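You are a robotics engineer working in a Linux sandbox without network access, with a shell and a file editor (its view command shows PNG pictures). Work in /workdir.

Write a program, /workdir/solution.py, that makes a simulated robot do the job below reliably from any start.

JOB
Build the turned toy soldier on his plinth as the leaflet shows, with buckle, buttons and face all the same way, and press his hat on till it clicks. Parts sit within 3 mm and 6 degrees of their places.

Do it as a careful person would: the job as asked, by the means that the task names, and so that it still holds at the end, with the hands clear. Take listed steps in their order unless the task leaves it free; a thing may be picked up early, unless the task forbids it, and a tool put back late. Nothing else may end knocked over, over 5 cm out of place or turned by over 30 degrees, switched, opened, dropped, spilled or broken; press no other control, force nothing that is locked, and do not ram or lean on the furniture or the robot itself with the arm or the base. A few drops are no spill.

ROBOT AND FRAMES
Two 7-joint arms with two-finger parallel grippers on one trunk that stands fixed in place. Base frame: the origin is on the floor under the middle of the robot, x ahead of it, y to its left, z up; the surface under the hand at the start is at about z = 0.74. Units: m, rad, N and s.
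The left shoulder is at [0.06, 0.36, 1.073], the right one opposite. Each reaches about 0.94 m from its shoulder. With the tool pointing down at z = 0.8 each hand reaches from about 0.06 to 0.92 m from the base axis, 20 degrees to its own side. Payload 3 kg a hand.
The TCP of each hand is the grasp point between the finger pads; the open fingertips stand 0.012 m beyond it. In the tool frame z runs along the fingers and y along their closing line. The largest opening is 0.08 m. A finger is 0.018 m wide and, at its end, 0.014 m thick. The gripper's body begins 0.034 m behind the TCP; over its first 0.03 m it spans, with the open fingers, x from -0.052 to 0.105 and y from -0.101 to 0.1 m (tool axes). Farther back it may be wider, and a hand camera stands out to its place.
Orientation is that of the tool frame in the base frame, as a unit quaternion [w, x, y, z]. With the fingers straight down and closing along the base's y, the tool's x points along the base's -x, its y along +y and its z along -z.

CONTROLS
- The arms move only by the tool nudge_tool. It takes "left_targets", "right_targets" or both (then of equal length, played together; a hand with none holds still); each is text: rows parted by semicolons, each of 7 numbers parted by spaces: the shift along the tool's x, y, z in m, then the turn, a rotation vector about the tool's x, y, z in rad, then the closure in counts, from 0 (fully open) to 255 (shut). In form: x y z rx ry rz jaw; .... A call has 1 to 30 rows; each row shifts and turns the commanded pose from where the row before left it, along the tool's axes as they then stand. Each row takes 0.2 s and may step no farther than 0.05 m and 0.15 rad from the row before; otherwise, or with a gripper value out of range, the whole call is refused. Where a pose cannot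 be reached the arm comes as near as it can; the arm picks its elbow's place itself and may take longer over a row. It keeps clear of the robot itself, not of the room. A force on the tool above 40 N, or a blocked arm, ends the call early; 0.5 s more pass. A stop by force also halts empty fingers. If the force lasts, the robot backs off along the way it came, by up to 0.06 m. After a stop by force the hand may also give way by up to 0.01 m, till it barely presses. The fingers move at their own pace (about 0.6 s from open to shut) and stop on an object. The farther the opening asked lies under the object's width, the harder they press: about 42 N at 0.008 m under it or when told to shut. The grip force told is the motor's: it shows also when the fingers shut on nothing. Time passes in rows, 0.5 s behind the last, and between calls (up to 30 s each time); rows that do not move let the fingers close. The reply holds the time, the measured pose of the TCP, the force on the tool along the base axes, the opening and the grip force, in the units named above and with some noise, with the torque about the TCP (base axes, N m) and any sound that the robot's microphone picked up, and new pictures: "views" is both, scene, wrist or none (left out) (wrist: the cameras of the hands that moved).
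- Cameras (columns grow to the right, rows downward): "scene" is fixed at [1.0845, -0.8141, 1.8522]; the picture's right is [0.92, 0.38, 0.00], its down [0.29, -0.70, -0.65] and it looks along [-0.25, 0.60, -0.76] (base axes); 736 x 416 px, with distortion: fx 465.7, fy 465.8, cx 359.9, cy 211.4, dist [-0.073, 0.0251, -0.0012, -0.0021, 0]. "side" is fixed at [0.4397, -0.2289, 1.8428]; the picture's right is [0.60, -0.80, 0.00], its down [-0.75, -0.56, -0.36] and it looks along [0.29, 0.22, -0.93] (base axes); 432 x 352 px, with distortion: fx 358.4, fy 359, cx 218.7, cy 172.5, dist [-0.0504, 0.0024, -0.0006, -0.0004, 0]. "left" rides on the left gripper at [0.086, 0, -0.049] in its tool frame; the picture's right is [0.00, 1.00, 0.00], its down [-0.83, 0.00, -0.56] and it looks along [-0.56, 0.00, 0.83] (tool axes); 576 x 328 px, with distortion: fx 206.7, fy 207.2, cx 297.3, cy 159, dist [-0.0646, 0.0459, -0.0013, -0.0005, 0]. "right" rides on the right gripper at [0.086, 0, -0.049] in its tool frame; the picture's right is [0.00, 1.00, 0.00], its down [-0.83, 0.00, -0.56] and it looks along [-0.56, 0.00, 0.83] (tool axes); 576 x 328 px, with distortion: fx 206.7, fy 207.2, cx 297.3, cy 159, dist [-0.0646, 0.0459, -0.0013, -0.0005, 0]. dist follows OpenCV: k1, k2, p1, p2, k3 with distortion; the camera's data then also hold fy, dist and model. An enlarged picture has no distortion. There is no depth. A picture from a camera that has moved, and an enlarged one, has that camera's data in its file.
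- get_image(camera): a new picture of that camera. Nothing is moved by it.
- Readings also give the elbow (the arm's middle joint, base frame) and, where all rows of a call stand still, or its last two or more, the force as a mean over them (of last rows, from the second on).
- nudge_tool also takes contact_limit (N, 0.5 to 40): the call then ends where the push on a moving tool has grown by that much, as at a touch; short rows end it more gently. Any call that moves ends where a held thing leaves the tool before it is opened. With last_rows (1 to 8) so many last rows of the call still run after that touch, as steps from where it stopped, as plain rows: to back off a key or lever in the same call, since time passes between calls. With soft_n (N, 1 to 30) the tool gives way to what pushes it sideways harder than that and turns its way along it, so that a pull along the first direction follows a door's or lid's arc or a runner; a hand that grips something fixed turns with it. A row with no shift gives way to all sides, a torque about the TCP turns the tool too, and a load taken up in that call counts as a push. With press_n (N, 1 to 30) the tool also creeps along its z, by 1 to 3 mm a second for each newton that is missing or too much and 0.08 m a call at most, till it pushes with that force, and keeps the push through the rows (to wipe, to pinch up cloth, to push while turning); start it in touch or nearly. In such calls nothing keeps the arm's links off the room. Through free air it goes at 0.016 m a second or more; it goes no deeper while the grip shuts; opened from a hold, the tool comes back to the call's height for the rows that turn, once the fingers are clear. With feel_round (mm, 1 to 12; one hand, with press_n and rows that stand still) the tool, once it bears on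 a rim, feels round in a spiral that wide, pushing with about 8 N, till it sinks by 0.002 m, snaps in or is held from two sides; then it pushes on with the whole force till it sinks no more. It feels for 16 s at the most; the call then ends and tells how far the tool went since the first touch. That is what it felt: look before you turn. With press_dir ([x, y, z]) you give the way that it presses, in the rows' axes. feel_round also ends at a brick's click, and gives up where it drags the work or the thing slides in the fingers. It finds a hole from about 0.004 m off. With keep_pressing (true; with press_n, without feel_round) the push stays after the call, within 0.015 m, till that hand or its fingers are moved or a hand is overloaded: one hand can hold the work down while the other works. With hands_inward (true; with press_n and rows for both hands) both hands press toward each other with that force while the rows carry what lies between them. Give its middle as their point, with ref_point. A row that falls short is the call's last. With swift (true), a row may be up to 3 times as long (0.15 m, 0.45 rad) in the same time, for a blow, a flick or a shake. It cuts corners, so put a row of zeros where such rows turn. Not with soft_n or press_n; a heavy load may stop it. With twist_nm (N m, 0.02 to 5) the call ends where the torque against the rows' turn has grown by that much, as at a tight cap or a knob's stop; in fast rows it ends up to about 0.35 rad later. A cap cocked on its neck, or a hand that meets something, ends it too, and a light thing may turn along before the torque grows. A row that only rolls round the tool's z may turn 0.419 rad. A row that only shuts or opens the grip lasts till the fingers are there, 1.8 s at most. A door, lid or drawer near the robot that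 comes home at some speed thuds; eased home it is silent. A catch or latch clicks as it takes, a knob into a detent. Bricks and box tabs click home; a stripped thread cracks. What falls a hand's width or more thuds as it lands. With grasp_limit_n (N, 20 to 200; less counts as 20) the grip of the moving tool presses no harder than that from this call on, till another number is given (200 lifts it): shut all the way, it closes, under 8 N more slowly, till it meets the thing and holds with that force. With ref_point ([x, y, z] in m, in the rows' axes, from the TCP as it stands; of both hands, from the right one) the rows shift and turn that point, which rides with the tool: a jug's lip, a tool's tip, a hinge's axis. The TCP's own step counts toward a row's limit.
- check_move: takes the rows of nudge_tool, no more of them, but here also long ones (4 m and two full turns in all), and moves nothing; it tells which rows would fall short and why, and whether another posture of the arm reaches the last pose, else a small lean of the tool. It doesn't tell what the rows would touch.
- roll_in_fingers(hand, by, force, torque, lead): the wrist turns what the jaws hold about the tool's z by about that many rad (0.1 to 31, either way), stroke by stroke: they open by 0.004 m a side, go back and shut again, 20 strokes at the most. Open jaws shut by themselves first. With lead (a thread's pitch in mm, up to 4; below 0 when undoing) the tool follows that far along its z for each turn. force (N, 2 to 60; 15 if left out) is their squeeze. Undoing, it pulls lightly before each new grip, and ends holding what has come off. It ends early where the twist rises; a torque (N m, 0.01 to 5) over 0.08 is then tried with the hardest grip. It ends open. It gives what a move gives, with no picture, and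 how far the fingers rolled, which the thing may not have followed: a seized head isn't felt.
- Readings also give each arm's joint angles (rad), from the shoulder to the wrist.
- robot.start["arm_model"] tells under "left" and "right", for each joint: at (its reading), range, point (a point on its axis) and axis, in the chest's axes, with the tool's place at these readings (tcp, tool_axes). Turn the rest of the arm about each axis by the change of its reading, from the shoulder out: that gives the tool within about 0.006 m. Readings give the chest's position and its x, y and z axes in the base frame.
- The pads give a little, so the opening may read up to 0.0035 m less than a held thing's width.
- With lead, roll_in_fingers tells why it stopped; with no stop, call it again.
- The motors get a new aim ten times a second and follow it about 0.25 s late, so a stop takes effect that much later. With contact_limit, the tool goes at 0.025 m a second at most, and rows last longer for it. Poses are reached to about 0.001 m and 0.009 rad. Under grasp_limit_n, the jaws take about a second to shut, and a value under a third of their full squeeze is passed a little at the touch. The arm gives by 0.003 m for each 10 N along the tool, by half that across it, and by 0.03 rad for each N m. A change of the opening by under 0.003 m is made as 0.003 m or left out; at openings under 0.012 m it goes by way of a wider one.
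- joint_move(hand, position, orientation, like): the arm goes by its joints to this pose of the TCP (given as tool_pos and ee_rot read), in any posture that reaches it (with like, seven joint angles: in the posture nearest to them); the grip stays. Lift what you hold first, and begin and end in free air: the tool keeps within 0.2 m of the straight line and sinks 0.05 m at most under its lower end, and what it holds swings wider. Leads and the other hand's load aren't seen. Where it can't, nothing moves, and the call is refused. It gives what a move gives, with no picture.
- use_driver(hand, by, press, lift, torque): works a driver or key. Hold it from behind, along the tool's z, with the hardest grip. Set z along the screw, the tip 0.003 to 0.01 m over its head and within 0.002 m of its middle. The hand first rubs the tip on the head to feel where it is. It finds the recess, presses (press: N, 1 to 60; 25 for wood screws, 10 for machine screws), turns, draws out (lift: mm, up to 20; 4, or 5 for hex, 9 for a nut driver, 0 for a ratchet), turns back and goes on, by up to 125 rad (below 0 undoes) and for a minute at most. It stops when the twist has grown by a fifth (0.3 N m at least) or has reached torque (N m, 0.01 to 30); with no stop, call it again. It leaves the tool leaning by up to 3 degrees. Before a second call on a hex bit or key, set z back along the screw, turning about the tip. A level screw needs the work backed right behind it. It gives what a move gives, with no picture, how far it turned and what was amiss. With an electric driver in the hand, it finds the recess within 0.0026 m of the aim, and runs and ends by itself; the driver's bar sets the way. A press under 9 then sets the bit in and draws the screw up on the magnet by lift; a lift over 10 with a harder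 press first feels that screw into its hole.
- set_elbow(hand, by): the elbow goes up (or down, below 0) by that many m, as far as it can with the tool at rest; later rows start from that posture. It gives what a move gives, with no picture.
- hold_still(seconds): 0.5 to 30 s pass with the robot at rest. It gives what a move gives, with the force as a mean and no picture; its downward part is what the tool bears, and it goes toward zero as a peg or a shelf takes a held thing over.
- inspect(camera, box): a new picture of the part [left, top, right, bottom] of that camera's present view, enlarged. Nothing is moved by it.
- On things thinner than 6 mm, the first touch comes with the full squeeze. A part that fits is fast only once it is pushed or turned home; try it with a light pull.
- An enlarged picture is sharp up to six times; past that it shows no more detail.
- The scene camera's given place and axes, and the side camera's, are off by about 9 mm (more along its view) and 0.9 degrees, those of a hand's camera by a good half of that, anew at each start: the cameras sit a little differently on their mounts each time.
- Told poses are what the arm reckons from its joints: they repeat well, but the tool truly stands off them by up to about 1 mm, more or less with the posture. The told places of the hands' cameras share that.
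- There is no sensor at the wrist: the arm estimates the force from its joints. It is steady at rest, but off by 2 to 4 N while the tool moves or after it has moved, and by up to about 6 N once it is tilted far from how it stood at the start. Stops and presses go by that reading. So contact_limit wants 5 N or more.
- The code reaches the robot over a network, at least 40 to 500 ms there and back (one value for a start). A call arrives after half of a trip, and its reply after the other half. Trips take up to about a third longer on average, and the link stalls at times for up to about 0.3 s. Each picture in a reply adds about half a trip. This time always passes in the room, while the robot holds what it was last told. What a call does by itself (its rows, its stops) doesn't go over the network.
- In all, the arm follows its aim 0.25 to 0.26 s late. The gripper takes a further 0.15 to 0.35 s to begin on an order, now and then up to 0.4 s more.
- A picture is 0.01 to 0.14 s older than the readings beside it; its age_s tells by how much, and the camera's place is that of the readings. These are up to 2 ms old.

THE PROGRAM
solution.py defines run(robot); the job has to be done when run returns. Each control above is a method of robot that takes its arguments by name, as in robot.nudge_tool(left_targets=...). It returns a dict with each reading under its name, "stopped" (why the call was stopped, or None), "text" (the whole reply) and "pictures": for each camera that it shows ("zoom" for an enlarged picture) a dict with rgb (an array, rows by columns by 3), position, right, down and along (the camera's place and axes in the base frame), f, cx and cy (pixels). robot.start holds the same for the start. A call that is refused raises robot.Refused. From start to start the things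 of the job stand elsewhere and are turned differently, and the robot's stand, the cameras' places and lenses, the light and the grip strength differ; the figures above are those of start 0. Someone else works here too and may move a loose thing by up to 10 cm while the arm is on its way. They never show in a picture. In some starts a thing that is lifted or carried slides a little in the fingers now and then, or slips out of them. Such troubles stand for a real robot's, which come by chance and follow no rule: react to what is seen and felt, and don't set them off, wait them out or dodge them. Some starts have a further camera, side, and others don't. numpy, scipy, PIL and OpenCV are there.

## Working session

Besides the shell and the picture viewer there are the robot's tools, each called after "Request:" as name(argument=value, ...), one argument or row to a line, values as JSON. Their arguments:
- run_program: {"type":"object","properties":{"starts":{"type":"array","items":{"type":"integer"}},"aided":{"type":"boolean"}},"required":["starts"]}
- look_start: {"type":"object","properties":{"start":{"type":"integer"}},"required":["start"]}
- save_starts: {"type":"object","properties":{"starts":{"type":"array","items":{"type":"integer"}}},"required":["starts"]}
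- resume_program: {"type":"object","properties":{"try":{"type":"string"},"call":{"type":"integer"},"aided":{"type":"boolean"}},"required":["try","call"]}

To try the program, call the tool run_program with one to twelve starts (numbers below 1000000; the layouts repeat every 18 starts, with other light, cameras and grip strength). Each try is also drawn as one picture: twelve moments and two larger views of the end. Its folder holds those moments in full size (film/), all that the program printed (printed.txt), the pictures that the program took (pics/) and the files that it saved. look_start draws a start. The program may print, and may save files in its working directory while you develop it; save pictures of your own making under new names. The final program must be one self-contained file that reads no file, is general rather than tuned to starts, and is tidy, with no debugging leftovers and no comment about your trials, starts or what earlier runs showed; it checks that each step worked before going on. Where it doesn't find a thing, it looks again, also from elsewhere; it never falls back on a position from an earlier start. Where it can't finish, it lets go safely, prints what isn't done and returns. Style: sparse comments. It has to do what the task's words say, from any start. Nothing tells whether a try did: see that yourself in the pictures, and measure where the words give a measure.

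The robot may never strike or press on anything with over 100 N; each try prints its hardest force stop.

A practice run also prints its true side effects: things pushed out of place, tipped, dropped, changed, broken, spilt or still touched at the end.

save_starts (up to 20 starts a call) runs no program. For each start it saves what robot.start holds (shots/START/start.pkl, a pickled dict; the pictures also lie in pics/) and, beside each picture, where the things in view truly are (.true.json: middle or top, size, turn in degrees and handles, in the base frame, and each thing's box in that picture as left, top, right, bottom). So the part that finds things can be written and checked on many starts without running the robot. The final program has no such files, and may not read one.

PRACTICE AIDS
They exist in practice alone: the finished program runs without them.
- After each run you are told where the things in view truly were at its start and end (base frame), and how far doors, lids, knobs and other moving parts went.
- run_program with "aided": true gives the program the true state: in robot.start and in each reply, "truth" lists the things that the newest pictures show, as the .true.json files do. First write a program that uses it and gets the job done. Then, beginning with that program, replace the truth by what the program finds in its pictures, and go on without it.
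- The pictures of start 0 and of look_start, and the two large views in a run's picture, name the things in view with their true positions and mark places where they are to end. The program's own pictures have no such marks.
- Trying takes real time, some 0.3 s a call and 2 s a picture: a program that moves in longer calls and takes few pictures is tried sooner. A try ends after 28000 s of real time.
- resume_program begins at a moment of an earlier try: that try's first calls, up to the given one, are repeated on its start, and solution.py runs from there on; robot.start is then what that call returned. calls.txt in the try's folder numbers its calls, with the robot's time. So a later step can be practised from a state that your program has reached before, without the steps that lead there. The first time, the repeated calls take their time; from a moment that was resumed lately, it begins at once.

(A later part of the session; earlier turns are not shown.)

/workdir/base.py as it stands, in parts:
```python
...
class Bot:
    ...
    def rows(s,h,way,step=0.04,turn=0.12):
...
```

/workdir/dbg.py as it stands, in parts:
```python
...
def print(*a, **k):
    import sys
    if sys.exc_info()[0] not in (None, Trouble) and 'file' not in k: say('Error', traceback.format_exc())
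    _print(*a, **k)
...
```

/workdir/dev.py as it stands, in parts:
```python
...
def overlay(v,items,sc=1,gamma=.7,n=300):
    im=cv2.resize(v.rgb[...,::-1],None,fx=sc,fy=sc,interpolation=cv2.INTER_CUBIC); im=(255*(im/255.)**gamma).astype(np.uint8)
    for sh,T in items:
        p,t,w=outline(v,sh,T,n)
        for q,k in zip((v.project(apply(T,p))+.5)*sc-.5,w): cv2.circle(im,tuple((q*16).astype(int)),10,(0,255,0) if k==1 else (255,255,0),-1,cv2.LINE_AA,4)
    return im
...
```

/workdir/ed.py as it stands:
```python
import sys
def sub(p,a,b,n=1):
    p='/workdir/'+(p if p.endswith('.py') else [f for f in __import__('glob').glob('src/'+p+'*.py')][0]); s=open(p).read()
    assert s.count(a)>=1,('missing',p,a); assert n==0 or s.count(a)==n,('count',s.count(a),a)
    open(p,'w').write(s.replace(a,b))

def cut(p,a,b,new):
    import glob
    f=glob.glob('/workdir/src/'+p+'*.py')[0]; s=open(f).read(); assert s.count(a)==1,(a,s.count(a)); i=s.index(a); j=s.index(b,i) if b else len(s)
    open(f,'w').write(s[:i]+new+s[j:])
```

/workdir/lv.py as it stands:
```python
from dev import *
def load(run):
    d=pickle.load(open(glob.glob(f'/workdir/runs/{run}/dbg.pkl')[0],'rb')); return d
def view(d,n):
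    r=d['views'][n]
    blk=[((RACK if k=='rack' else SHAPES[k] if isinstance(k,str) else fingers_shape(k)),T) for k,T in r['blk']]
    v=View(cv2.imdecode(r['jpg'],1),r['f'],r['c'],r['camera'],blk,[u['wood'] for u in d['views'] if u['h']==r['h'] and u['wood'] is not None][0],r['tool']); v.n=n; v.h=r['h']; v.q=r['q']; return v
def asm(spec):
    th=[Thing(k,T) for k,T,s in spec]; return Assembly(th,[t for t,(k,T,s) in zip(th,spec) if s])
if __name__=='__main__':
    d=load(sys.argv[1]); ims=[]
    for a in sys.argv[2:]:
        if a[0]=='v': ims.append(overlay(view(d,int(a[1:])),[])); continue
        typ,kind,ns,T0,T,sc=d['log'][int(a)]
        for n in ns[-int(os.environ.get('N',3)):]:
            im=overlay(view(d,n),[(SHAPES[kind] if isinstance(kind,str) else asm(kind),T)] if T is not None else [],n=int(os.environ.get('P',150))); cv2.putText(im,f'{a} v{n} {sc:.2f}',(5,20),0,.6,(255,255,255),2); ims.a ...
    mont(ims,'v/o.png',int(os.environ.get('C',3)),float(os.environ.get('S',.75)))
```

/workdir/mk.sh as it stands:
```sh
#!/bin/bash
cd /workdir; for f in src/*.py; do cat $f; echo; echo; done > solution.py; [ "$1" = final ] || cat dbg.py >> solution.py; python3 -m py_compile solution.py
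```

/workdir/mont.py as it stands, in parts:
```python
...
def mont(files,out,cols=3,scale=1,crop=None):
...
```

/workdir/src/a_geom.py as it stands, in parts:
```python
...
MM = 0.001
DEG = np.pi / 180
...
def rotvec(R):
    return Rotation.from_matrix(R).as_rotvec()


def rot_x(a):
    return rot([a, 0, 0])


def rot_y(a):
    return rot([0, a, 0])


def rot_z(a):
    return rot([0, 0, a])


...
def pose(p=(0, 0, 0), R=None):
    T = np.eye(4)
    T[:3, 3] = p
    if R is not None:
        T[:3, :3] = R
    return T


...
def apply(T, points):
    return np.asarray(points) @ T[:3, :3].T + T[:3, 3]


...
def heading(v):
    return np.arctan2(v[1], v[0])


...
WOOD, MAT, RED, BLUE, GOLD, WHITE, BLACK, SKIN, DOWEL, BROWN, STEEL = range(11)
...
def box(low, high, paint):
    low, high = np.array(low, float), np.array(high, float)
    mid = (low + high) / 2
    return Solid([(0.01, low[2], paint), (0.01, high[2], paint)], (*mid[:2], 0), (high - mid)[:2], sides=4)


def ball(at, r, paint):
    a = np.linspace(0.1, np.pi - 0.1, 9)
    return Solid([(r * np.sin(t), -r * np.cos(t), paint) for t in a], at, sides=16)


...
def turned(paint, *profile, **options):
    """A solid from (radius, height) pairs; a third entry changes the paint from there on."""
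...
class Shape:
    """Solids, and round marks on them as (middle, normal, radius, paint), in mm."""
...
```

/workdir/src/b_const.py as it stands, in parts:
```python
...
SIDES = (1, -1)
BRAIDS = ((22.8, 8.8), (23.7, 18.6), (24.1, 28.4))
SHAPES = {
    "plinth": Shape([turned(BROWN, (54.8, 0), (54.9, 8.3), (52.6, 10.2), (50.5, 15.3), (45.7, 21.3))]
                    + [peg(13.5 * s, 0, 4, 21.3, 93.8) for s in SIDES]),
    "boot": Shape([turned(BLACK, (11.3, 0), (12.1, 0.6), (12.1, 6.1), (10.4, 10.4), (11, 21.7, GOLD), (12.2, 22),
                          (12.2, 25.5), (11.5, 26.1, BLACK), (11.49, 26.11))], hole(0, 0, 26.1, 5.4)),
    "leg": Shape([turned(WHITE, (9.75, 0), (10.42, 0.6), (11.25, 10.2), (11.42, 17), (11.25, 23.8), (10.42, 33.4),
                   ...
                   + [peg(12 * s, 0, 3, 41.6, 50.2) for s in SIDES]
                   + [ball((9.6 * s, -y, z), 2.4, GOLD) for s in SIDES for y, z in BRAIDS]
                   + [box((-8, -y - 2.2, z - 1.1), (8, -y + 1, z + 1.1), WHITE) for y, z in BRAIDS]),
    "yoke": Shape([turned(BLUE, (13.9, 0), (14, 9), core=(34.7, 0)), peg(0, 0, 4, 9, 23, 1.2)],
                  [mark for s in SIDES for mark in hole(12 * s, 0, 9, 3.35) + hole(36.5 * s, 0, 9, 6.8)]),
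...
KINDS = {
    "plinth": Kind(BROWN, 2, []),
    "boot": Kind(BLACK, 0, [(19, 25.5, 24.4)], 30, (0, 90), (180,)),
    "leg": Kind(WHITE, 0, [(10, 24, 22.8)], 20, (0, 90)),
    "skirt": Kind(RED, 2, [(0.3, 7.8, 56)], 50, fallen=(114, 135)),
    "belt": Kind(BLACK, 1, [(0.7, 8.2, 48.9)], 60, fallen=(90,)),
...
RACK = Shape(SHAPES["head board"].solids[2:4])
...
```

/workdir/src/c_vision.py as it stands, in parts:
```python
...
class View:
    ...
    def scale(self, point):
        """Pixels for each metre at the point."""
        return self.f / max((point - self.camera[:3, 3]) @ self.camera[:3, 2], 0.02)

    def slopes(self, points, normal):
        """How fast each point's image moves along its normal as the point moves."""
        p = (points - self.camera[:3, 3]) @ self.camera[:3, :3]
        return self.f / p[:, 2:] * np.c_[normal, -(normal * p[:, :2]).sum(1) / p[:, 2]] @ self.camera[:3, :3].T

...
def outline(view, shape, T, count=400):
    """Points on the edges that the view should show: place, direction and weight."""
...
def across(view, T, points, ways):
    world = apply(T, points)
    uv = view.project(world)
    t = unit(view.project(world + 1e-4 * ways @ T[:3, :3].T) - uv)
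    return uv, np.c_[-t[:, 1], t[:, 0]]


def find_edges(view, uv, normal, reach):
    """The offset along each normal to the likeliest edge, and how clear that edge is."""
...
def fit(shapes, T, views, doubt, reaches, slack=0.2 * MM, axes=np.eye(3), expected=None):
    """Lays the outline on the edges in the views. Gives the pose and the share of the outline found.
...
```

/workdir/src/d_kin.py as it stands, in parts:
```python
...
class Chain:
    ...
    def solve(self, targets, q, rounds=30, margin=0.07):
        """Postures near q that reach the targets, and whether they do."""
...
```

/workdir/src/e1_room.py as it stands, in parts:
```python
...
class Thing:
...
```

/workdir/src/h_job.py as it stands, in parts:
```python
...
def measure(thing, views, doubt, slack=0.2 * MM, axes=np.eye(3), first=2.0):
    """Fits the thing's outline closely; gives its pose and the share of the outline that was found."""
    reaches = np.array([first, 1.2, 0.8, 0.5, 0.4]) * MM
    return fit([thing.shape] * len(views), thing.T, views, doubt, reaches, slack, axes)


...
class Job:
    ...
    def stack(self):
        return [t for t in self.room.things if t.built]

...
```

```bash
cd /workdir && python3 - <<'E'
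from ed import *
sub('b_', "BRAIDS = ((22.8, 8.8), (23.7, 18.6), (24.1, 28.4))", "BRAIDS = ((24.9, 7.9), (25.75, 17.5), (26.3, 27.3))")
sub('b_', """                   + [ball((9.6 * s, -y, z), 2.4, GOLD) for s in SIDES for y, z in BRAIDS]
                   + [box((-8, -y - 2.2, z - 1.1), (8, -y + 1, z + 1.1), WHITE) for y, z in BRAIDS]),
""", """                   + [turned(GOLD, (2.95, r - 1.5), (2.95, r + 0.2), (2, r + 1.6), (1, r + 2.1), at=(0, 0, z), sides=16,
                             turn=rot_z(22 * s * DEG) @ rot_x(np.pi / 2)) for s in SIDES for r, z in BRAIDS]
                   + [turned(WHITE, (1.4, -8), (1.4, 8), at=(0, 0.85 - r, z), sides=16, turn=rot_y(np.pi / 2))
                      for r, z in BRAIDS]),
""")
E
./mk.sh; cat > t9.py <<'E'
from lv import *
import time
for run in sys.argv[1:]:
    d=load(run); prev=None
    for i,(typ,kind,ns,T0,T,sc) in enumerate(d['log']):
        if typ=='held' and KINDS[kind].fold:
            v=view(d,ns[0]); axes=v.tool[:3,:3]; out=[]
            for a in (0,3,-3,7,-7,12,-12):
                U,s=measure(Thing(kind,T0@pose(R=rot_z(a*DEG))),[v],[0.0004, 0.0003, 0.0004, 0.015, 0.012, 0.015] if a==0 else [0.001,0.0003,0.001,.03,.03,.03], 0.02 * MM, axes, 1.5)
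                out.append((s,rotvec(T0[:3,:3].T@U[:3,:3])[2]/DEG))
            print(run[4:],i,kind,f'{sc:.2f}',' '.join(f'{s:.2f}/{a:+.1f}' for s,a in out), '<<<' if max(out)[0]>out[0][0]+.02 else '')
E
python3 t9.py 019_start15 019_start17 019_start14
```

```text
start15 60 skirt 0.90 0.90/+0.0 0.91/+0.1 0.90/-0.1 0.91/+0.3 0.91/-0.3 0.61/+11.3 0.90/-1.0 
start15 63 skirt 0.92 0.43/-0.9 0.45/-0.9 0.45/-2.0 0.35/+3.9 0.44/-3.1 0.29/+11.9 0.33/-11.3 
start15 64 skirt 0.90 0.90/-0.1 0.89/+0.1 0.90/-0.3 0.89/+0.4 0.90/-0.7 0.57/+11.4 0.54/-11.7 
start15 74 belt 0.87 0.87/-0.0 0.88/+0.2 0.87/-0.3 0.87/+0.8 0.73/-5.7 0.69/+11.6 0.69/-11.5 
start15 77 belt 0.91 0.13/-0.0 0.13/+3.2 0.20/-3.0 0.15/+7.2 0.18/-6.8 0.20/+12.5 0.17/-12.2 <<<
start15 78 belt 0.74 0.74/-0.3 0.76/+1.0 0.76/-0.7 0.69/+6.8 0.70/-6.1 0.67/+11.9 0.67/-12.0 
start15 88 chest 0.56 0.75/+0.1 0.75/+0.4 0.77/-0.3 0.68/+2.2 0.59/-4.0 0.46/+10.2 0.49/-10.1 
start15 91 chest 0.54 0.59/+0.6 0.77/+4.5 0.50/-2.5 0.76/+4.9 0.48/-5.7 0.59/+9.3 0.46/-11.8 <<<
start15 92 chest 0.51 0.51/+0.2 0.77/+6.0 0.49/-3.1 0.77/+6.4 0.47/-5.3 0.68/+8.2 0.47/-10.8 <<<
start15 95 chest 0.51 0.52/+0.2 0.77/+6.0 0.48/-3.2 0.78/+6.4 0.47/-5.7 0.68/+8.4 0.47/-11.3 <<<
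start15 96 chest 0.51 0.54/+0.3 0.76/+6.0 0.49/-3.0 0.77/+6.4 0.46/-5.5 0.67/+8.3 0.45/-11.9 <<<
start15 99 chest 0.46 0.45/+0.3 0.51/+4.4 0.45/-3.9 0.75/+10.9 0.42/-7.5 0.75/+11.7 0.41/-11.7 <<<
start15 100 chest 0.47 0.46/+0.4 0.45/+1.9 0.41/-2.5 0.76/+11.1 0.42/-6.6 0.75/+11.8 0.42/-11.6 <<<
start15 103 chest 0.46 0.50/+0.3 0.51/+4.6 0.48/-2.8 0.77/+11.2 0.44/-8.0 0.76/+11.7 0.46/-12.1 <<<
start15 104 chest 0.49 0.47/-0.0 0.46/+3.7 0.48/-2.4 0.76/+11.0 0.47/-7.1 0.76/+11.8 0.46/-12.5 <<<
start15 107 chest 0.47 0.46/+0.3 0.51/+4.6 0.48/-2.7 0.76/+10.9 0.45/-7.2 0.74/+11.5 0.43/-12.4 <<<
start15 108 chest 0.48 0.47/+0.1 0.52/+4.2 0.45/-2.8 0.78/+10.6 0.44/-6.4 0.78/+11.3 0.45/-12.3 <<<
start15 111 chest 0.47 0.46/+0.1 0.49/+4.4 0.47/-3.0 0.77/+10.5 0.44/-7.0 0.76/+11.1 0.48/-11.6 <<<
start15 112 chest 0.48 0.51/+0.6 0.52/+4.0 0.49/-3.6 0.77/+10.5 0.47/-6.2 0.77/+11.3 0.46/-11.1 <<<
start15 113 chest 0.48 0.52/+0.5 0.53/+3.9 0.48/-1.9 0.77/+10.3 0.44/-7.2 0.78/+11.3 0.46/-10.6 <<<
start15 127 chest 0.76 0.77/+0.1 0.76/+0.8 0.75/-0.2 0.66/+5.9 0.60/-6.6 0.60/+12.2 0.58/-12.1 
start15 130 chest 0.78 0.81/-0.1 0.80/+1.0 0.76/-0.7 0.67/+5.6 0.66/-6.2 0.61/+12.0 0.63/-11.8 
start15 131 chest 0.79 0.77/-0.1 0.80/+0.7 0.77/-0.7 0.67/+5.7 0.71/-6.1 0.62/+11.8 0.63/-12.0 <<<
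start15 140 yoke 0.90 0.90/+0.0 0.91/+0.2 0.89/-0.1 0.21/+6.0 0.20/-6.5 0.17/+12.1 0.18/-12.3 
start15 143 yoke 0.92 0.17/-0.4 0.12/+4.0 0.30/-3.2 0.23/+6.6 0.92/-7.1 0.20/+11.7 0.26/-11.0 <<<
start15 146 yoke 0.92 0.92/-0.2 0.93/-0.2 0.93/-0.3 0.28/+6.3 0.21/-6.1 0.24/+11.8 0.19/-11.6 
start15 147 yoke 0.92 0.92/-0.1 0.92/-0.1 0.91/-0.2 0.34/+5.9 0.21/-6.5 0.22/+11.5 0.20/-11.6 
start17 65 skirt 0.93 0.93/+0.0 0.93/+0.3 0.93/-0.3 0.93/+1.0 0.92/-1.7 0.80/+9.7 0.70/-11.9 
start17 68 skirt 0.89 0.89/-0.1 0.88/+0.2 0.89/-0.5 0.89/+0.8 0.89/-1.7 0.65/+12.0 0.64/-11.6 
start17 69 skirt 0.90 0.90/-0.0 0.90/+0.3 0.90/-0.4 0.90/+0.7 0.88/-1.7 0.66/+11.6 0.66/-11.7 
start17 79 belt 0.75 0.75/-0.1 0.75/+0.0 0.76/-0.1 0.61/+4.4 0.66/-3.1 0.57/+11.0 0.57/-11.4 
start17 82 belt 0.76 0.76/+0.0 0.76/+0.1 0.76/-0.0 0.62/+3.6 0.72/-1.4 0.54/+11.3 0.52/-11.2 
start17 83 belt 0.74 0.74/-0.1 0.74/-0.0 0.75/-0.1 0.64/+3.1 0.58/-5.5 0.56/+11.0 0.54/-11.6 
start17 93 chest 0.60 0.07/-0.3 0.14/+2.9 0.10/-3.1 0.13/+6.7 0.10/-6.9 0.11/+12.9 0.10/-12.3 <<<
start17 101 chest 0.52 0.70/+0.4 0.71/+1.1 0.69/-0.7 0.60/+4.2 0.56/-6.2 0.50/+10.4 0.48/-10.7 
start17 104 chest 0.59 0.72/+0.4 0.77/+1.1 0.73/+0.0 0.67/+3.0 0.54/-6.1 0.53/+11.0 0.46/-11.3 <<<
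start17 105 chest 0.58 0.74/+0.3 0.76/+1.1 0.74/+0.1 0.66/+4.5 0.53/-6.3 0.55/+10.8 0.47/-10.5 <<<
start17 114 yoke 0.89 0.89/+0.1 0.89/+0.3 0.89/+0.1 0.88/+0.5 0.31/-5.2 0.21/+12.4 0.23/-12.1 
start17 117 yoke 0.91 0.91/+0.1 0.90/+0.2 0.91/-0.1 0.26/+5.7 0.36/-5.3 0.24/+12.4 0.26/-12.2 
start17 118 yoke 0.90 0.90/+0.0 0.89/+0.2 0.90/-0.1 0.26/+5.7 0.26/-6.8 0.21/+12.5 0.29/-12.3 
start17 161 head 0.68 0.68/+0.1 0.69/+0.6 0.68/-0.5 0.64/+4.0 0.57/-6.6 0.56/+12.2 0.65/-12.1 
start17 164 head 0.74 0.74/+0.0 0.73/+0.7 0.73/-0.5 0.67/+4.2 0.64/-7.2 0.62/+12.1 0.70/-12.4 
start17 165 head 0.74 0.74/-0.0 0.76/+0.4 0.76/-0.6 0.71/+4.3 0.67/-6.8 0.64/+12.3 0.74/-12.4 
start14 75 skirt 0.88 0.88/-0.0 0.88/+0.1 0.89/-0.3 0.88/+0.4 0.89/-0.6 0.63/+11.3 0.63/-11.6 
start14 78 skirt 0.91 0.91/-0.1 0.91/+0.1 0.91/-0.3 0.91/+0.5 0.91/-0.8 0.67/+11.5 0.64/-12.0 
start14 79 skirt 0.90 0.90/-0.0 0.90/+0.2 0.90/-0.4 0.90/+0.6 0.90/-0.9 0.65/+11.7 0.63/-11.8 
start14 89 belt 0.82 0.82/-0.1 0.82/-0.0 0.82/-0.2 0.74/+1.4 0.78/-0.9 0.59/+10.1 0.58/-11.2 
start14 92 belt 0.79 0.79/-0.1 0.79/-0.0 0.79/-0.1 0.65/+3.9 0.65/-3.7 0.58/+11.6 0.59/-11.5 
start14 93 belt 0.80 0.80/-0.0 0.79/+0.0 0.79/-0.1 0.64/+6.0 0.63/-5.9 0.63/+12.6 0.59/-12.6 
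start14 104 chest 0.69 0.28/-0.4 0.28/+2.4 0.35/-3.9 0.26/+6.5 0.32/-6.8 0.25/+11.7 0.27/-12.3 <<<
start14 107 chest 0.66 0.36/+0.1 0.34/+2.7 0.34/-2.6 0.34/+7.7 0.31/-7.2 0.34/+11.9 0.29/-10.9 
start14 110 chest 0.63 0.80/+1.3 0.80/+2.2 0.81/+1.5 0.73/+3.8 0.55/-5.9 0.57/+11.1 0.50/-11.8 
start14 111 chest 0.64 0.80/+1.4 0.81/+2.4 0.79/+1.6 0.74/+4.2 0.56/-5.9 0.63/+9.6 0.50/-11.0 
start14 120 yoke 0.86 0.86/+0.0 0.85/+0.1 0.85/-0.1 0.26/+6.8 0.29/-6.2 0.29/+11.6 0.26/-11.4 
start14 123 yoke 0.93 0.93/-0.0 0.93/+0.0 0.92/-0.1 0.28/+6.8 0.26/-6.8 0.29/+11.8 0.27/-11.5 
start14 124 yoke 0.96 0.96/+0.0 0.97/+0.1 0.96/-0.1 0.27/+6.8 0.25/-6.7 0.34/+11.9 0.29/-11.6 
start14 187 head 0.84 0.84/+0.0 0.83/+3.0 0.84/-3.3 0.82/+7.0 0.84/-6.9 0.84/+11.9 0.83/-12.1 
start14 190 head 0.85 0.85/+0.0 0.83/+3.0 0.85/-3.4 0.83/+6.9 0.84/-6.8 0.84/+11.8 0.84/-11.9 
start14 191 head 0.82 0.82/+0.0 0.84/+3.0 0.85/-3.3 0.83/+6.9 0.85/-7.1 0.83/+11.9 0.84/-12.0 <<<
```

```bash
cd /workdir && awk '$1>640 && $1<700' runs/019_start17/log.txt | cut -c1-190; echo; awk '$1>1085 && $1<1200' runs/019_start15/log.txt | cut -c1-190; echo;  awk '$1>785 && $1<1030' runs/019_start14/log.txt | cut -c1-190; S=.7 python3 lv.py 019_start17 91 93
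```

```text
 641.3   glide {'step': 0.005, 'contact_limit': 9} tcp [827.2 248.4 800.1] miss d [ 0.4 -0.  -0.2] r [ 0.1  0.1 -0.3] F [ 0.4  0.3 -0.8] w 61.9
 642.2   homed [ 0.3 -0.  -0.2] F [ 0.4  0.1 -0.8]
 643.9   glide {'step': 0.003, 'contact_limit': 7} tcp [829.  246.9 786.9] miss d [1.  0.3 0.1] r [ 0.1  0.1 -0.3] F [-0.2 -0.4  0.7] w 61.9
 645.8   glide {'step': 0.0012, 'contact_limit': 7} tcp [829.  245.7 780. ] miss d [ 1.1  0.2 -0.5] r [ 0.1  0.1 -0.3] F [0.2 0.6 0.9] w 61.9
 647.0   measure 91 chest [113, 114] 0.62 d [-0.2  0.2  0.1] r [-0.4 -0.3  0.2]
 647.0   measure 92 chest [114] 0.68 d [-0.1  0.1 -0. ] r [-0.  0. -0.]
 649.4   open 0 -> 51.1
 652.4 build_in chest
 653.6   held 93 chest [115] 0.60 d [ 5.2  0.2 30.5] r [-0.1 -1.4 -0.7]
 653.6 TROUBLE the chest does not sit in the fingers as it should
 653.6 regain
 653.6 free_hands
 660.6   open 62 -> 61.9
 660.6 scan
 665.9   ASTRAY left [0.57, 0.18, -0.1, 1.76, 0.02, 1.21, 0.46] [0.1, -0.03, -0.05, 2.03, -0.0, 1.15, 0.04] [0.32, -0.02, -0.27, 2.02, -0.01, 1.15, 0.05] [0.6047, 0.3352, 1.0988]
 682.4 find_plinth
 682.4 take_stock
 682.4   wall 0.7280000000000014 
 682.4 do_step chest
 682.4 study chest

1086.3 check_seat arm arm
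1087.9   route 2 0.2s False [[755.0, -50.0, 904.0], [871.0, -357.0, 965.0], [733.0, -4.0, 956.0]]
1094.7   measure 161 soldier [187, 188] 0.66 d [0.9 0.2 0. ] r [-0.  -0.1  1.7]
1094.7   measure 162 arm [187] 0.79 d [0.1 0.1 0.1] r [-0.1 -0.4 -0.6]
1094.7   seat error arm 0.1 0.1 0.4
1094.7 do_step arm
1094.7 study arm
1094.7   route 2 0.1s False [[734.0, -4.0, 955.0], [783.0, -145.0, 937.0], [857.0, -356.0, 836.0]]
1100.6   pin 163 arm [189] 0.80 [ 883.9 -353.2  757.3] tilt 85.4 yaw 172.6
1108.1   pin 164 arm [189, 191] 0.82 [ 883.9 -352.9  757.3] tilt 85.3 yaw 172.8
1108.1   pin 165 plume [190, 192] 0.50 [ 806.7 -363.6  768.3] tilt 0.1 yaw -4.8
1108.1 PLAN right arm None
1108.1 shift arm
1108.1 PLAN right arm cost 3.12 rough True w 21 open 28 toolz [0.19, 0.06, -0.98] -> [0.0, 0.0, -1.0] end [ 700.2 -502.9  753.4]
1108.1 grasp arm
1113.6   open 28 -> 28.2
1116.6   measure 166 arm [193] 0.89 d [0.3 0.2 0.8] r [ 0.1 -0.   0. ]
1116.6   measure 167 arm [193] 0.89 d [-0. -0.  0.] r [-0. -0. -0.]
1118.7   glide {'step': 0.005, 'contact_limit': 9} tcp [ 881.7 -324.4  789.1] miss d [-0.4  0.1  0.4] r [-0.1 -0.   0.2] F [ 1.1 -0.1  1.1] w 28.2
1119.6   homed [-0.4 -0.   0.4] F [0.7 0.  0.9]
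1121.2   glide {'step': 0.003, 'contact_limit': 7} tcp [ 885.5 -323.2  774.6] miss d [ 0.3  0.5 -0. ] r [-0.1 -0.   0.2] F [-1.4  0.1  4. ] w 28.2
1122.8   glide {'step': 0.0012, 'contact_limit': 7} tcp [ 885.8 -323.4  769.5] miss d [0.1 0.4 0.3] r [-0.2 -0.1  0.1] F [-1.1  0.2  4.1] w 28.2
1123.9   measure 168 arm [193, 194] 0.88 d [ 0.  -0.1  0.1] r [-0.1  0.  -0. ]
1123.9   measure 169 arm [194] 0.87 d [ 0.1 -0.  -0. ] r [-0.1  0.  -0. ]
1125.4   open 0 -> 19.4
1128.3   STOP right stopped in row 3 (right hand): the held thing left the tool; the commanded pose is now the
1128.3 TROUBLE the part has slipped out of the fingers
1128.3 regain
1128.3 free_hands
1131.0   open 28 -> 27.9
1131.0 scan
1132.3   route 2 0.2s False [[886.0, -324.0, 799.0], [852.0, -305.0, 1036.0], [666.0, -113.0, 1060.0]]
1152.6 find_plinth
1152.6 take_stock
1152.6   wall 0.6800000000000014 
1152.6 do_step arm
1152.6 study arm
1164.9   pin 170 arm [207] 0.83 [ 964.8 -390.7  748.5] tilt 85.5 yaw 135.5
1168.4   pin 171 arm [207, 208] 0.79 [ 964.8 -390.7  748.6] tilt 85.6 yaw 135.2
1168.4 PLAN right arm None
1168.4 shift arm
1168.4 PLAN right arm None
1168.4 TROUBLE no way to take the arm
1168.4 regain
1168.4 free_hands
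1186.6 scan

 786.2   glide {'step': 0.001, 'contact_limit': 6} tcp [703.3   1.7 916.1] miss d [ 1.   0.6 -0.4] r [ 0.1  0.3 -0.2] F [-0.3  0.2  0.2] w 6.8
 786.2 push_home yoke
 787.3   held 124 yoke [153] 0.96 d [ 0.  0. -0.] r [-0.  0. -0.]
 787.3   seat error yoke 0.2 1.9 0.4
 787.3 let_go
 788.6   open 15 -> 14.9
 791.4 check_seat yoke yoke
 795.9   measure 125 soldier [154, 155] 0.72 d [0.3 0.3 0.2] r [ 0.  -0.  -1.4]
 795.9   measure 126 yoke [154] 0.97 d [-0.6  0.7  1.3] r [-0.2  0.2  1.2]
 795.9   seat error yoke 0.5 -0.7 1.2
 795.9 do_step arm
 795.9 study arm
 805.6   pin 127 arm [156] 0.70 [ 845.  -192.4  757.9] tilt 85.7 yaw 78.6
 811.2   pin 128 arm [156, 157] 0.77 [ 844.9 -192.3  757.6] tilt 85.5 yaw 78.4
 811.2 PLAN right arm None
 811.2 shift arm
 811.2 PLAN right arm cost 3.20 rough True w 13 open 20 toolz [0.07, -0.04, -1.0] -> [0.0, 0.0, -1.0] end [ 684.5 -550.5  753.4]
 811.2 grasp arm
 824.4   open 20 -> 19.5
 827.6   measure 129 arm [158] 0.85 d [-0.5 -0.1  0.9] r [0.  0.1 0.1]
 827.6   measure 130 arm [158] 0.83 d [-0.1  0.   0.1] r [0. 0. 0.]
 829.6   glide {'step': 0.005, 'contact_limit': 9} tcp [ 837.6 -190.2  784.1] miss d [-0.9  0.3 -0.5] r [ 0.  -0.1 -0.3] F [ 0.3  1.9 -0.4] w 19.5
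 831.1   homed [-0.2  0.5  0.2] F [-1.4  1.6  0. ]
 832.3   STOP right stopped in row 3 (right hand): the force on the tool changed by as much as was asked; the 
 832.3   glide {'step': 0.003, 'contact_limit': 7} tcp [ 838.3 -190.   784.1] miss d [-2.1  1.8 13.4] r [ 0.  -0.1 -0.3] F [-0.1  1.5  0. ] w 19.5
 832.3 TROUBLE stopped in row 3 (right hand): the force on the tool changed by as much as was asked; the commanded pose now lies on the row's line, as far along as the tool got
 832.3 regain
 832.3 free_hands
 833.4   open 20 -> 19.5
 835.4 scan
 853.9 find_plinth
 853.9 take_stock
 853.9   wall 0.6280000000000013 
 853.9 do_step arm
 853.9 study arm
 865.9   pin 131 arm [171] 0.70 [ 845.1 -192.4  757.9] tilt 85.5 yaw 78.3
 871.5   pin 132 arm [171, 172] 0.77 [ 845.1 -192.4  757.9] tilt 85.4 yaw 78.4
 871.5 PLAN right arm None
 871.5 shift arm
 871.5 PLAN right arm cost 3.22 rough True w 13 open 20 toolz [0.08, -0.03, -1.0] -> [0.0, 0.0, -1.0] end [ 684.5 -550.5  753.4]
 871.5 grasp arm
 883.9   open 20 -> 19.5
 893.7   measure 133 arm [173] 0.79 d [0.4 0.  1.3] r [-0.1 -0.  -0. ]
 893.7   measure 134 arm [173] 0.77 d [ 0.1 -0.   0.2] r [-0.  -0.1 -0. ]
 895.9   STOP right stopped in row 6 (right hand): the force on the tool changed by as much as was asked; the 
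 895.9   glide {'step': 0.005, 'contact_limit': 9} tcp [ 839.3 -191.   788.2] miss d [-0.3 -0.3  4.3] r [-0.1 -0.1 -0. ] F [ 1.   1.  -0.1] w 19.5
 895.9 TROUBLE stopped in row 6 (right hand): the force on the tool changed by as much as was asked; the commanded pose now lies on the row's line, as far along as the tool got
 895.9 regain
 895.9 free_hands
 896.9   open 20 -> 19.5
 898.9 scan
 923.3 find_plinth
 923.3 take_stock
 923.3   wall 0.6280000000000013 
 923.3 do_step arm
 923.3 study arm
 936.3   pin 135 arm [186] 0.72 [ 845.2 -192.3  758. ] tilt 85.4 yaw 78.1
 941.9   pin 136 arm [186, 187] 0.79 [ 845.  -192.2  758.1] tilt 85.3 yaw 78.3
 941.9 PLAN right arm None
 941.9 shift arm
 941.9 PLAN right arm cost 3.44 rough True w 13 open 20 toolz [0.37, -0.27, -0.89] -> [-0.33, 0.1, -0.94] end [ 684.5 -550.5  753.4]
 941.9 grasp arm
 954.5   open 20 -> 19.8
 963.7   measure 137 arm [188] 0.82 d [ 0.4 -0.3  0.7] r [ 0.1  0.4 -0.1]
 963.7   measure 138 arm [188] 0.82 d [ 0. -0.  0.] r [ 0.   0.1 -0. ]
 965.7   glide {'step': 0.005, 'contact_limit': 9} tcp [ 828.8 -184.5  781.4] miss d [-0.2 -0.5  0.3] r [-0. -0.  0.] F [ 1.5  0.8 -1.3] w 19.8
 966.4   homed [-0.2 -0.5  0.2] F [ 1.6  0.7 -1. ]
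 968.0   glide {'step': 0.003, 'contact_limit': 7} tcp [ 833.9 -187.4  768.6] miss d [-0.3 -0.2  0.1] r [-0. -0.  0.] F [ 0.9  2.4 -1.2] w 19.8
 969.8   glide {'step': 0.0012, 'contact_limit': 7} tcp [ 835.8 -189.6  762.7] miss d [-0.7 -0.6 -0.5] r [-0. -0.  0.] F [ 0.8  1.  -1.7] w 19.8
 970.9   measure 139 arm [188, 189] 0.80 d [-0.1 -0.1  0.2] r [0.  0.1 0. ]
 970.9   measure 140 arm [189] 0.78 d [-0.1 -0.1 -0. ] r [0. 0. 0.]
 972.4   open 0 -> 11.5
 975.3 set_down
 975.3   route 2 0.5s True [[834.0, -189.0, 792.0], [799.0, -259.0, 872.0], [659.0, -543.0, 790.0]]
 983.5   glide {'step': 0.004, 'contact_limit': 8} tcp [ 658.9 -542.2  771.9] miss d [ 0.1  0.5 -0.2] r [ 0.2 -0.1  0.2] F [ 0.6 -0.7 -0.9] w 11.5
 985.7   glide {'step': 0.0015, 'contact_limit': 6} tcp [ 658.9 -542.1  760.2] miss d [0.1 0.6 0.1] r [ 0.2 -0.1  0.2] F [1.3 1.1 0.5] w 11.5
 985.7 let_go
 987.2   open 20 -> 19.5
 989.9 do_step arm
 989.9 study arm
 994.4   pin 141 arm [190] 0.72 [ 922.8 -425.3  752.2] tilt 92.4 yaw 74.5
1000.9   pin 142 arm [190, 191] 0.76 [ 923.8 -425.1  751.5] tilt 92.1 yaw 74.3
1000.9 PLAN right arm None
1000.9 shift arm
1000.9 PLAN right arm cost 4.80 rough True w 13 open 20 toolz [0.45, -0.14, -0.88] -> [-0.13, -0.63, -0.77] end [ 807.1 -475.2  747.7]
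1000.9 grasp arm
1005.0   open 20 -> 20.1
1007.5   measure 143 arm [192] 0.80 d [-0.   0.3 -0.3] r [ 0.1  0.4 -0.2]
1007.5   measure 144 arm [192] 0.79 d [-0.  0. -0.] r [ 0.   0.1 -0. ]
1009.6   glide {'step': 0.005, 'contact_limit': 9} tcp [ 919.1 -422.7  774.7] miss d [-0.3  0.4 -0.2] r [ 0.  -0.1  0.1] F [0.9 1.2 0. ] w 20.1
1012.7   homed [-0.3  0.4 -0.2] F [ 0.1  2.1 -1.3]
1014.5   glide {'step': 0.003, 'contact_limit': 7} tcp [ 925.8 -425.4  762.8] miss d [-0.6  0.8  0.5] r [-0.  -0.2  0.2] F [ 0.2  1.2 -0.5] w 20.1
1016.2   glide {'step': 0.0012, 'contact_limit': 7} tcp [ 928.3 -426.8  757.4] miss d [-0.5 -0.   0.7] r [ 0.  -0.1  0.1] F [ 1.3  1.1 -1.5] w 20.1
1017.3   measure 145 arm [192, 193] 0.79 d [-0.1 -0.1  0.3] r [ 0.1  0.1 -0. ]
1017.3   measure 146 arm [193] 0.78 d [-0.1 -0.1  0. ] r [0.  0.  0.1]
1019.1   open 0 -> 11.8
1021.8 set_down
1021.8   route 2 0.1s True [[927.0, -428.0, 788.0], [901.0, -445.0, 818.0], [799.0, -513.0, 791.0]]
1027.6   glide {'step': 0.004, 'contact_limit': 8} tcp [ 799.5 -512.3  772.9] miss d [0.2 0.9 0.1] r [-0.1  0.   0.4] F [ 0.9  2.  -3.7] w 11.8
1029.8   glide {'step': 0.0015, 'contact_limit': 6} tcp [ 799.8 -512.4  760.8] miss d [0.5 0.8 0. ] r [ 0.  -0.   0.3] F [ 1.8  1.2 -2.6] w 11.8
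1029.8 let_go
```

View /workdir/v/o.png

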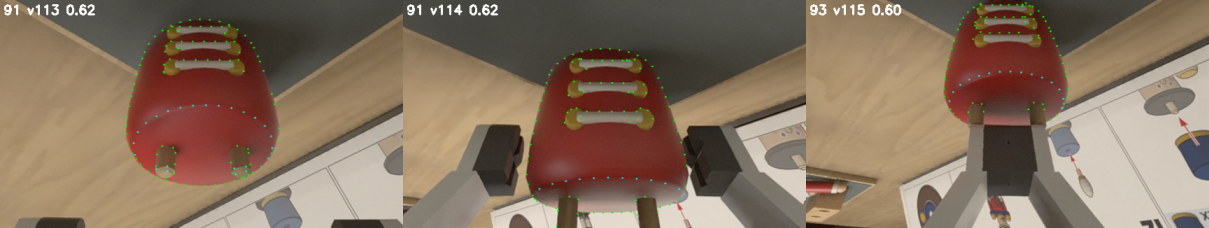

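```bash
cd /workdir && python3 - <<'E'
from lv import *
d=load('019_start14')
for n in (158,173,188,189,192,193): print(n,d['views'][n]['q'].round(2), d['views'][n]['tool'][:3,:3].round(2).tolist())
for k,T,b,be in d['things']:
    if not b: print(k,T[:3,3].round(3),heading(T[:3,0])/DEG)
E
grep -n "" runs/019_start14/calls.txt | awk '$0 ~ /83[0-3]\./' | cut -c1-260 | head; S=.7 python3 lv.py 019_start14 129 133 137 139
```

```text
158 [ 0.22  1.12  0.01  0.98 -0.08  0.99  0.47] [[-0.98, 0.2, 0.07], [0.2, 0.98, -0.04], [-0.08, -0.02, -1.0]]
173 [ 0.25  1.11 -0.05  1.   -0.    0.96 -2.7 ] [[0.98, -0.2, 0.08], [-0.2, -0.98, -0.03], [0.08, 0.02, -1.0]]
188 [ 0.27  0.96  0.01  1.37 -0.68  0.62 -2.18] [[0.9, -0.21, 0.37], [-0.11, -0.96, -0.26], [0.41, 0.2, -0.89]]
189 [ 0.25  1.11  0.01  1.21 -0.66  0.62 -2.21] [[0.91, -0.21, 0.37], [-0.12, -0.96, -0.27], [0.41, 0.2, -0.89]]
192 [ 0.05  1.18 -0.18  1.08  0.02  0.43 -2.87] [[0.85, -0.27, 0.45], [-0.23, -0.96, -0.14], [0.47, 0.02, -0.88]]
193 [-0.01  1.51 -0.16  0.56  0.01  0.61 -2.86] [[0.85, -0.27, 0.44], [-0.23, -0.96, -0.14], [0.47, 0.02, -0.88]]
leaflet [ 0.93 -0.03  0.74] -0.029533147040814087
body board [0.76 0.27 0.74] -4.15210225379317
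head board [ 0.76 -0.32  0.74] -4.412868243295254
604:604 830.4 s nudge_tool
605:605 831.1 s nudge_tool
606:606 832.3 s nudge_tool
607:607 833.4 s hold_still
```

View /workdir/v/o.png

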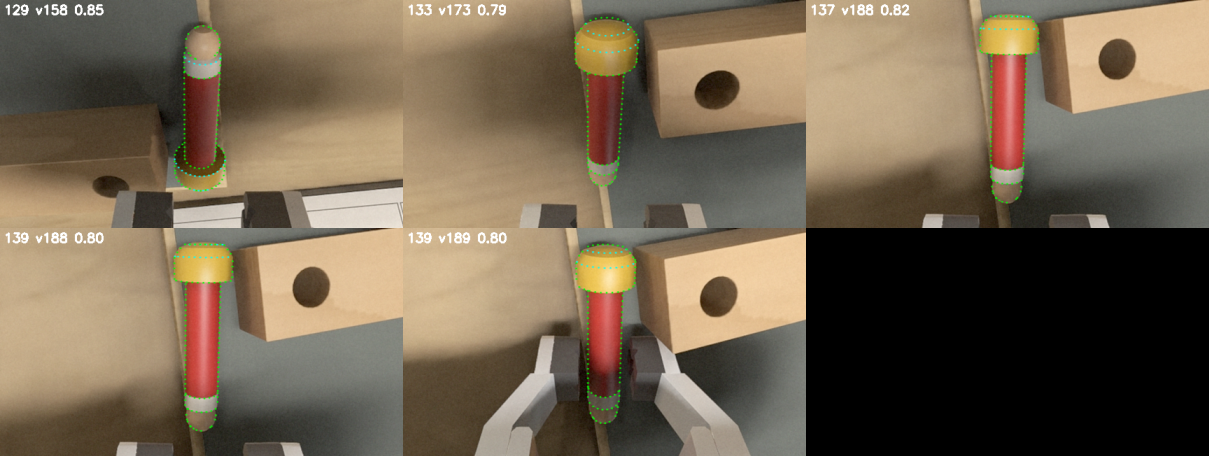

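```bash
cd /workdir && python3 - <<'E'
from lv import *
d=load('019_start14'); ims=[]
T=[T for k,T,b,be in d['things'] if k=='head board'][0]
for n in (156,157,158,173,188,189):
    v=view(d,n); v.blockers=[b for b in v.blockers if b[0] is not RACK]
    ims.append(overlay(v,[(SHAPES['head board'],T)],n=2500))
mont(ims,'v/o.png',3,.9)
E
grep -A22 "wall" runs/019_start14/log.txt | grep -i "board\|leaflet"
```

```text
      leaflet 0.65 [1015.5  -30.2  864.1] tilt 0 
      body board 0.53 [752.3 272.2 744.9] tilt 0 
      head board 0.58 [ 756.6 -314.4  758.3] tilt 0 
      leaflet 0.65 [1013.5  -29.3  864.1] tilt 0 
      body board 0.53 [754.7 271.6 744.7] tilt 0 
      head board 0.58 [ 756.3 -314.3  758.1] tilt 0 
      leaflet 0.65 [1016.4  -29.1  864.1] tilt 0 
      body board 0.53 [755.  272.2 744.7] tilt 0 
      head board 0.58 [ 758.5 -315.   758.1] tilt 0 
      leaflet 0.65 [1015.4  -29.2  864.1] tilt 0 
      body board 0.53 [754.8 272.2 744.7] tilt 0 
      head board 0.58 [ 758.2 -314.7  758. ] tilt 0 
      leaflet 0.65 [1013.   -29.4  864.1] tilt 1 
      body board 0.53 [754.8 271.5 744.5] tilt 0 
      head board 0.58 [ 757.6 -314.4  757.8] tilt 0 
      leaflet 0.65 [1016.2  -28.9  864.1] tilt 0 
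      body board 0.53 [754.8 272.2 744.5] tilt 0 
      head board 0.58 [ 757.7 -316.3  757.8] tilt 0 
      leaflet 0.65 [1015.3  -29.2  864.1] tilt 0 
      body board 0.53 [754.9 271.8 744.5] tilt 0 
      head board 0.58 [ 758.3 -315.6  757.7] tilt 0 
```

View /workdir/v/o.png

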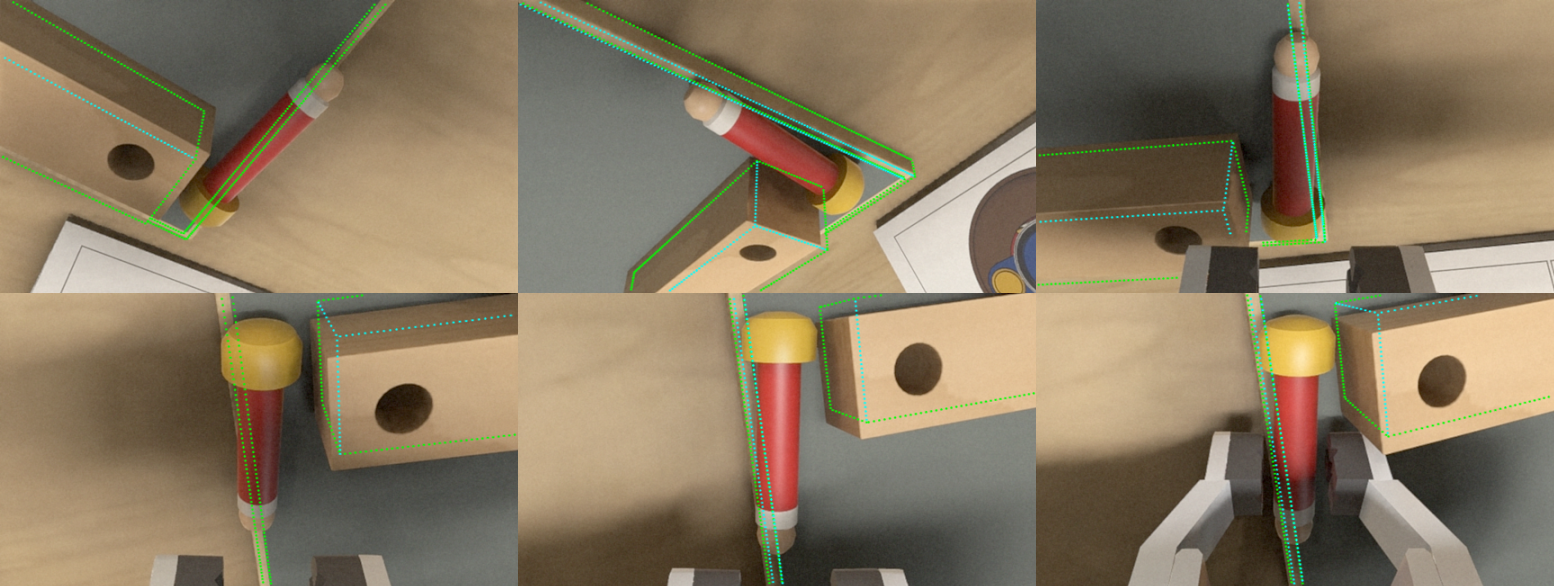

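```bash
cd /workdir && cat > t10.py <<'E'
from lv import *
cases=[]
for run in ['019_start12','019_start13','019_start15','019_start16','019_start17']:
    d=load(run); T=[T for k,T,b,be in d['things'] if k=='head board'][0]
    vs=[]
    for n,r in enumerate(d['views']):
        if r['h']=='right' and np.linalg.norm(r['camera'][:3,3]-apply(T,[.07,0,.02]))<.3:
            v=view(d,n); v.blockers=[b for b in v.blockers if b[0] is not RACK]
            if len(outline(v,SHAPES['head board'],T,600)[0])>25: vs.append(v)
    print(run,len(vs)); cases.append([vs[:14],T])
def make(p):
    return Shape([box((-p[0], -p[1], 0), (p[0], p[1], p[2]), WOOD), box((-p[3], -p[4], p[2]), (p[3], p[4], 9), MAT),
                         box((p[5], p[6], 9), (p[7], p[8], p[9]), DOWEL), box((p[10], p[11], 9), (p[12], p[13], p[14]), DOWEL),
                         turned(DOWEL, (p[15], 9), (p[15], p[16]), at=(p[17], p[18], 0), sides=24)])
p=np.array([140,135,8.2,137,132,82,-11,114,109,37,84,-88,112,-60,21,15,16.5,-75,-85.])
for it in range(4):
    sh=make(p); rows=[]; rhs=[]; W=[]
    for c in cases:
        c[1],s=fit([sh]*len(c[0]),c[1],c[0],[.005,.005,.0005,.002,.002,.03],np.array([3,2,1.2])*MM,.3*MM); print(f'{s:.2f}',end=' ')
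    # per-parameter linear fit through finite differences of the edge ends
    for vs,T in cases:
        for v in vs:
            e=sh.edges; pts,ways,w=outline(v,sh,T,1500)
            if len(pts)<10: continue
            # edge index of each point
            a,b=e[:,:3],e[:,3:6]; L=((b-a)**2).sum(1)+1e-15
            t=(((pts[:,None]-a)*(b-a)).sum(2)/L).clip(0,1); dist=np.linalg.norm(a+t[...,None]*(b-a)-pts[:,None],axis=2); k=dist.argmin(1); t=t[np.arange(len(k)),k][:,None]
            uv,nn=across(v,T,pts,ways); s=v.scale(apply(T,pts).mean(0)); off,cl=find_edges(v,uv,nn,(.003 if it<2 else .0015)*s)
            g=v.slopes(apply(T,pts),nn)@T[:3,:3]
            rows.append((k,t,g/s,off/s,cl))
    D=[]
    for i in range(len(p)):
        q=p.copy(); q[i]+=.01; D.append((make(q).edges[:,:6]-sh.edges[:,:6])/.01)
    J=np.concatenate([np.stack([((d[k,:3]*(1-t)+d[k,3:]*t)*g).sum(1) for d in D],1) for k,t,g,o,c in rows])*1e3
    o=np.concatenate([r[3] for r in rows])*1e3; c=np.concatenate([r[4] for r in rows]); x=np.zeros(len(p))
    for _ in range(10):
        w=c/(1+((o-J@x)/(1.0 if it<2 else .4))**2)**2; x=np.linalg.solve(J.T@(J*w[:,None])+np.eye(len(p)),J.T@(w*o))
    p=p+x; print(p.round(1).tolist())
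E
timeout 570 python3 t10.py
```

```text
019_start12 35
019_start13 29
019_start15 10
019_start16 32
019_start17 31
0.35 0.35 0.38 0.44 0.46 [139.4, 135.0, 8.3, 137.6, 131.5, 81.8, -9.5, 113.6, 110.2, 36.7, 82.2, -88.4, 110.0, -60.7, 21.5, 15.0, 16.5, -75.0, -85.0]
0.53 0.43 0.53 0.62 0.70 [138.4, 135.0, 8.6, 137.9, 131.4, 81.6, -9.0, 113.5, 110.3, 36.6, 81.6, -88.6, 109.6, -60.9, 21.7, 15.0, 16.5, -75.0, -85.0]
0.53 0.45 0.60 0.57 0.74 [138.4, 135.1, 8.6, 138.3, 131.4, 81.5, -9.1, 113.6, 110.4, 36.4, 81.7, -88.8, 109.5, -61.0, 21.8, 15.0, 16.5, -75.0, -85.0]
0.63 0.51 0.59 0.62 0.76 [138.5, 135.2, 8.3, 138.4, 131.4, 81.5, -9.1, 113.5, 110.4, 36.4, 81.6, -88.8, 109.5, -61.1, 21.8, 15.0, 16.5, -75.0, -85.0]
```

```bash
cd /workdir && cat >> t10.py <<'E'
    pickle.dump((p,[([v.n for v in c[0]],c[1]) for c in cases]),open('/tmp/rack.pkl','wb'))
ims=[overlay(v,[(make(p),T)],n=2500) for vs,T in cases[::2] for v in vs[0:12:3]]
mont(ims,'v/o.png',4,.7)
E
timeout 570 python3 t10.py | tail -1
```

```text
0.63 0.51 0.59 0.62 0.76 [138.5, 135.2, 8.3, 138.4, 131.4, 81.5, -9.1, 113.5, 110.4, 36.4, 81.6, -88.8, 109.5, -61.1, 21.8, 15.0, 16.5, -75.0, -85.0]
```

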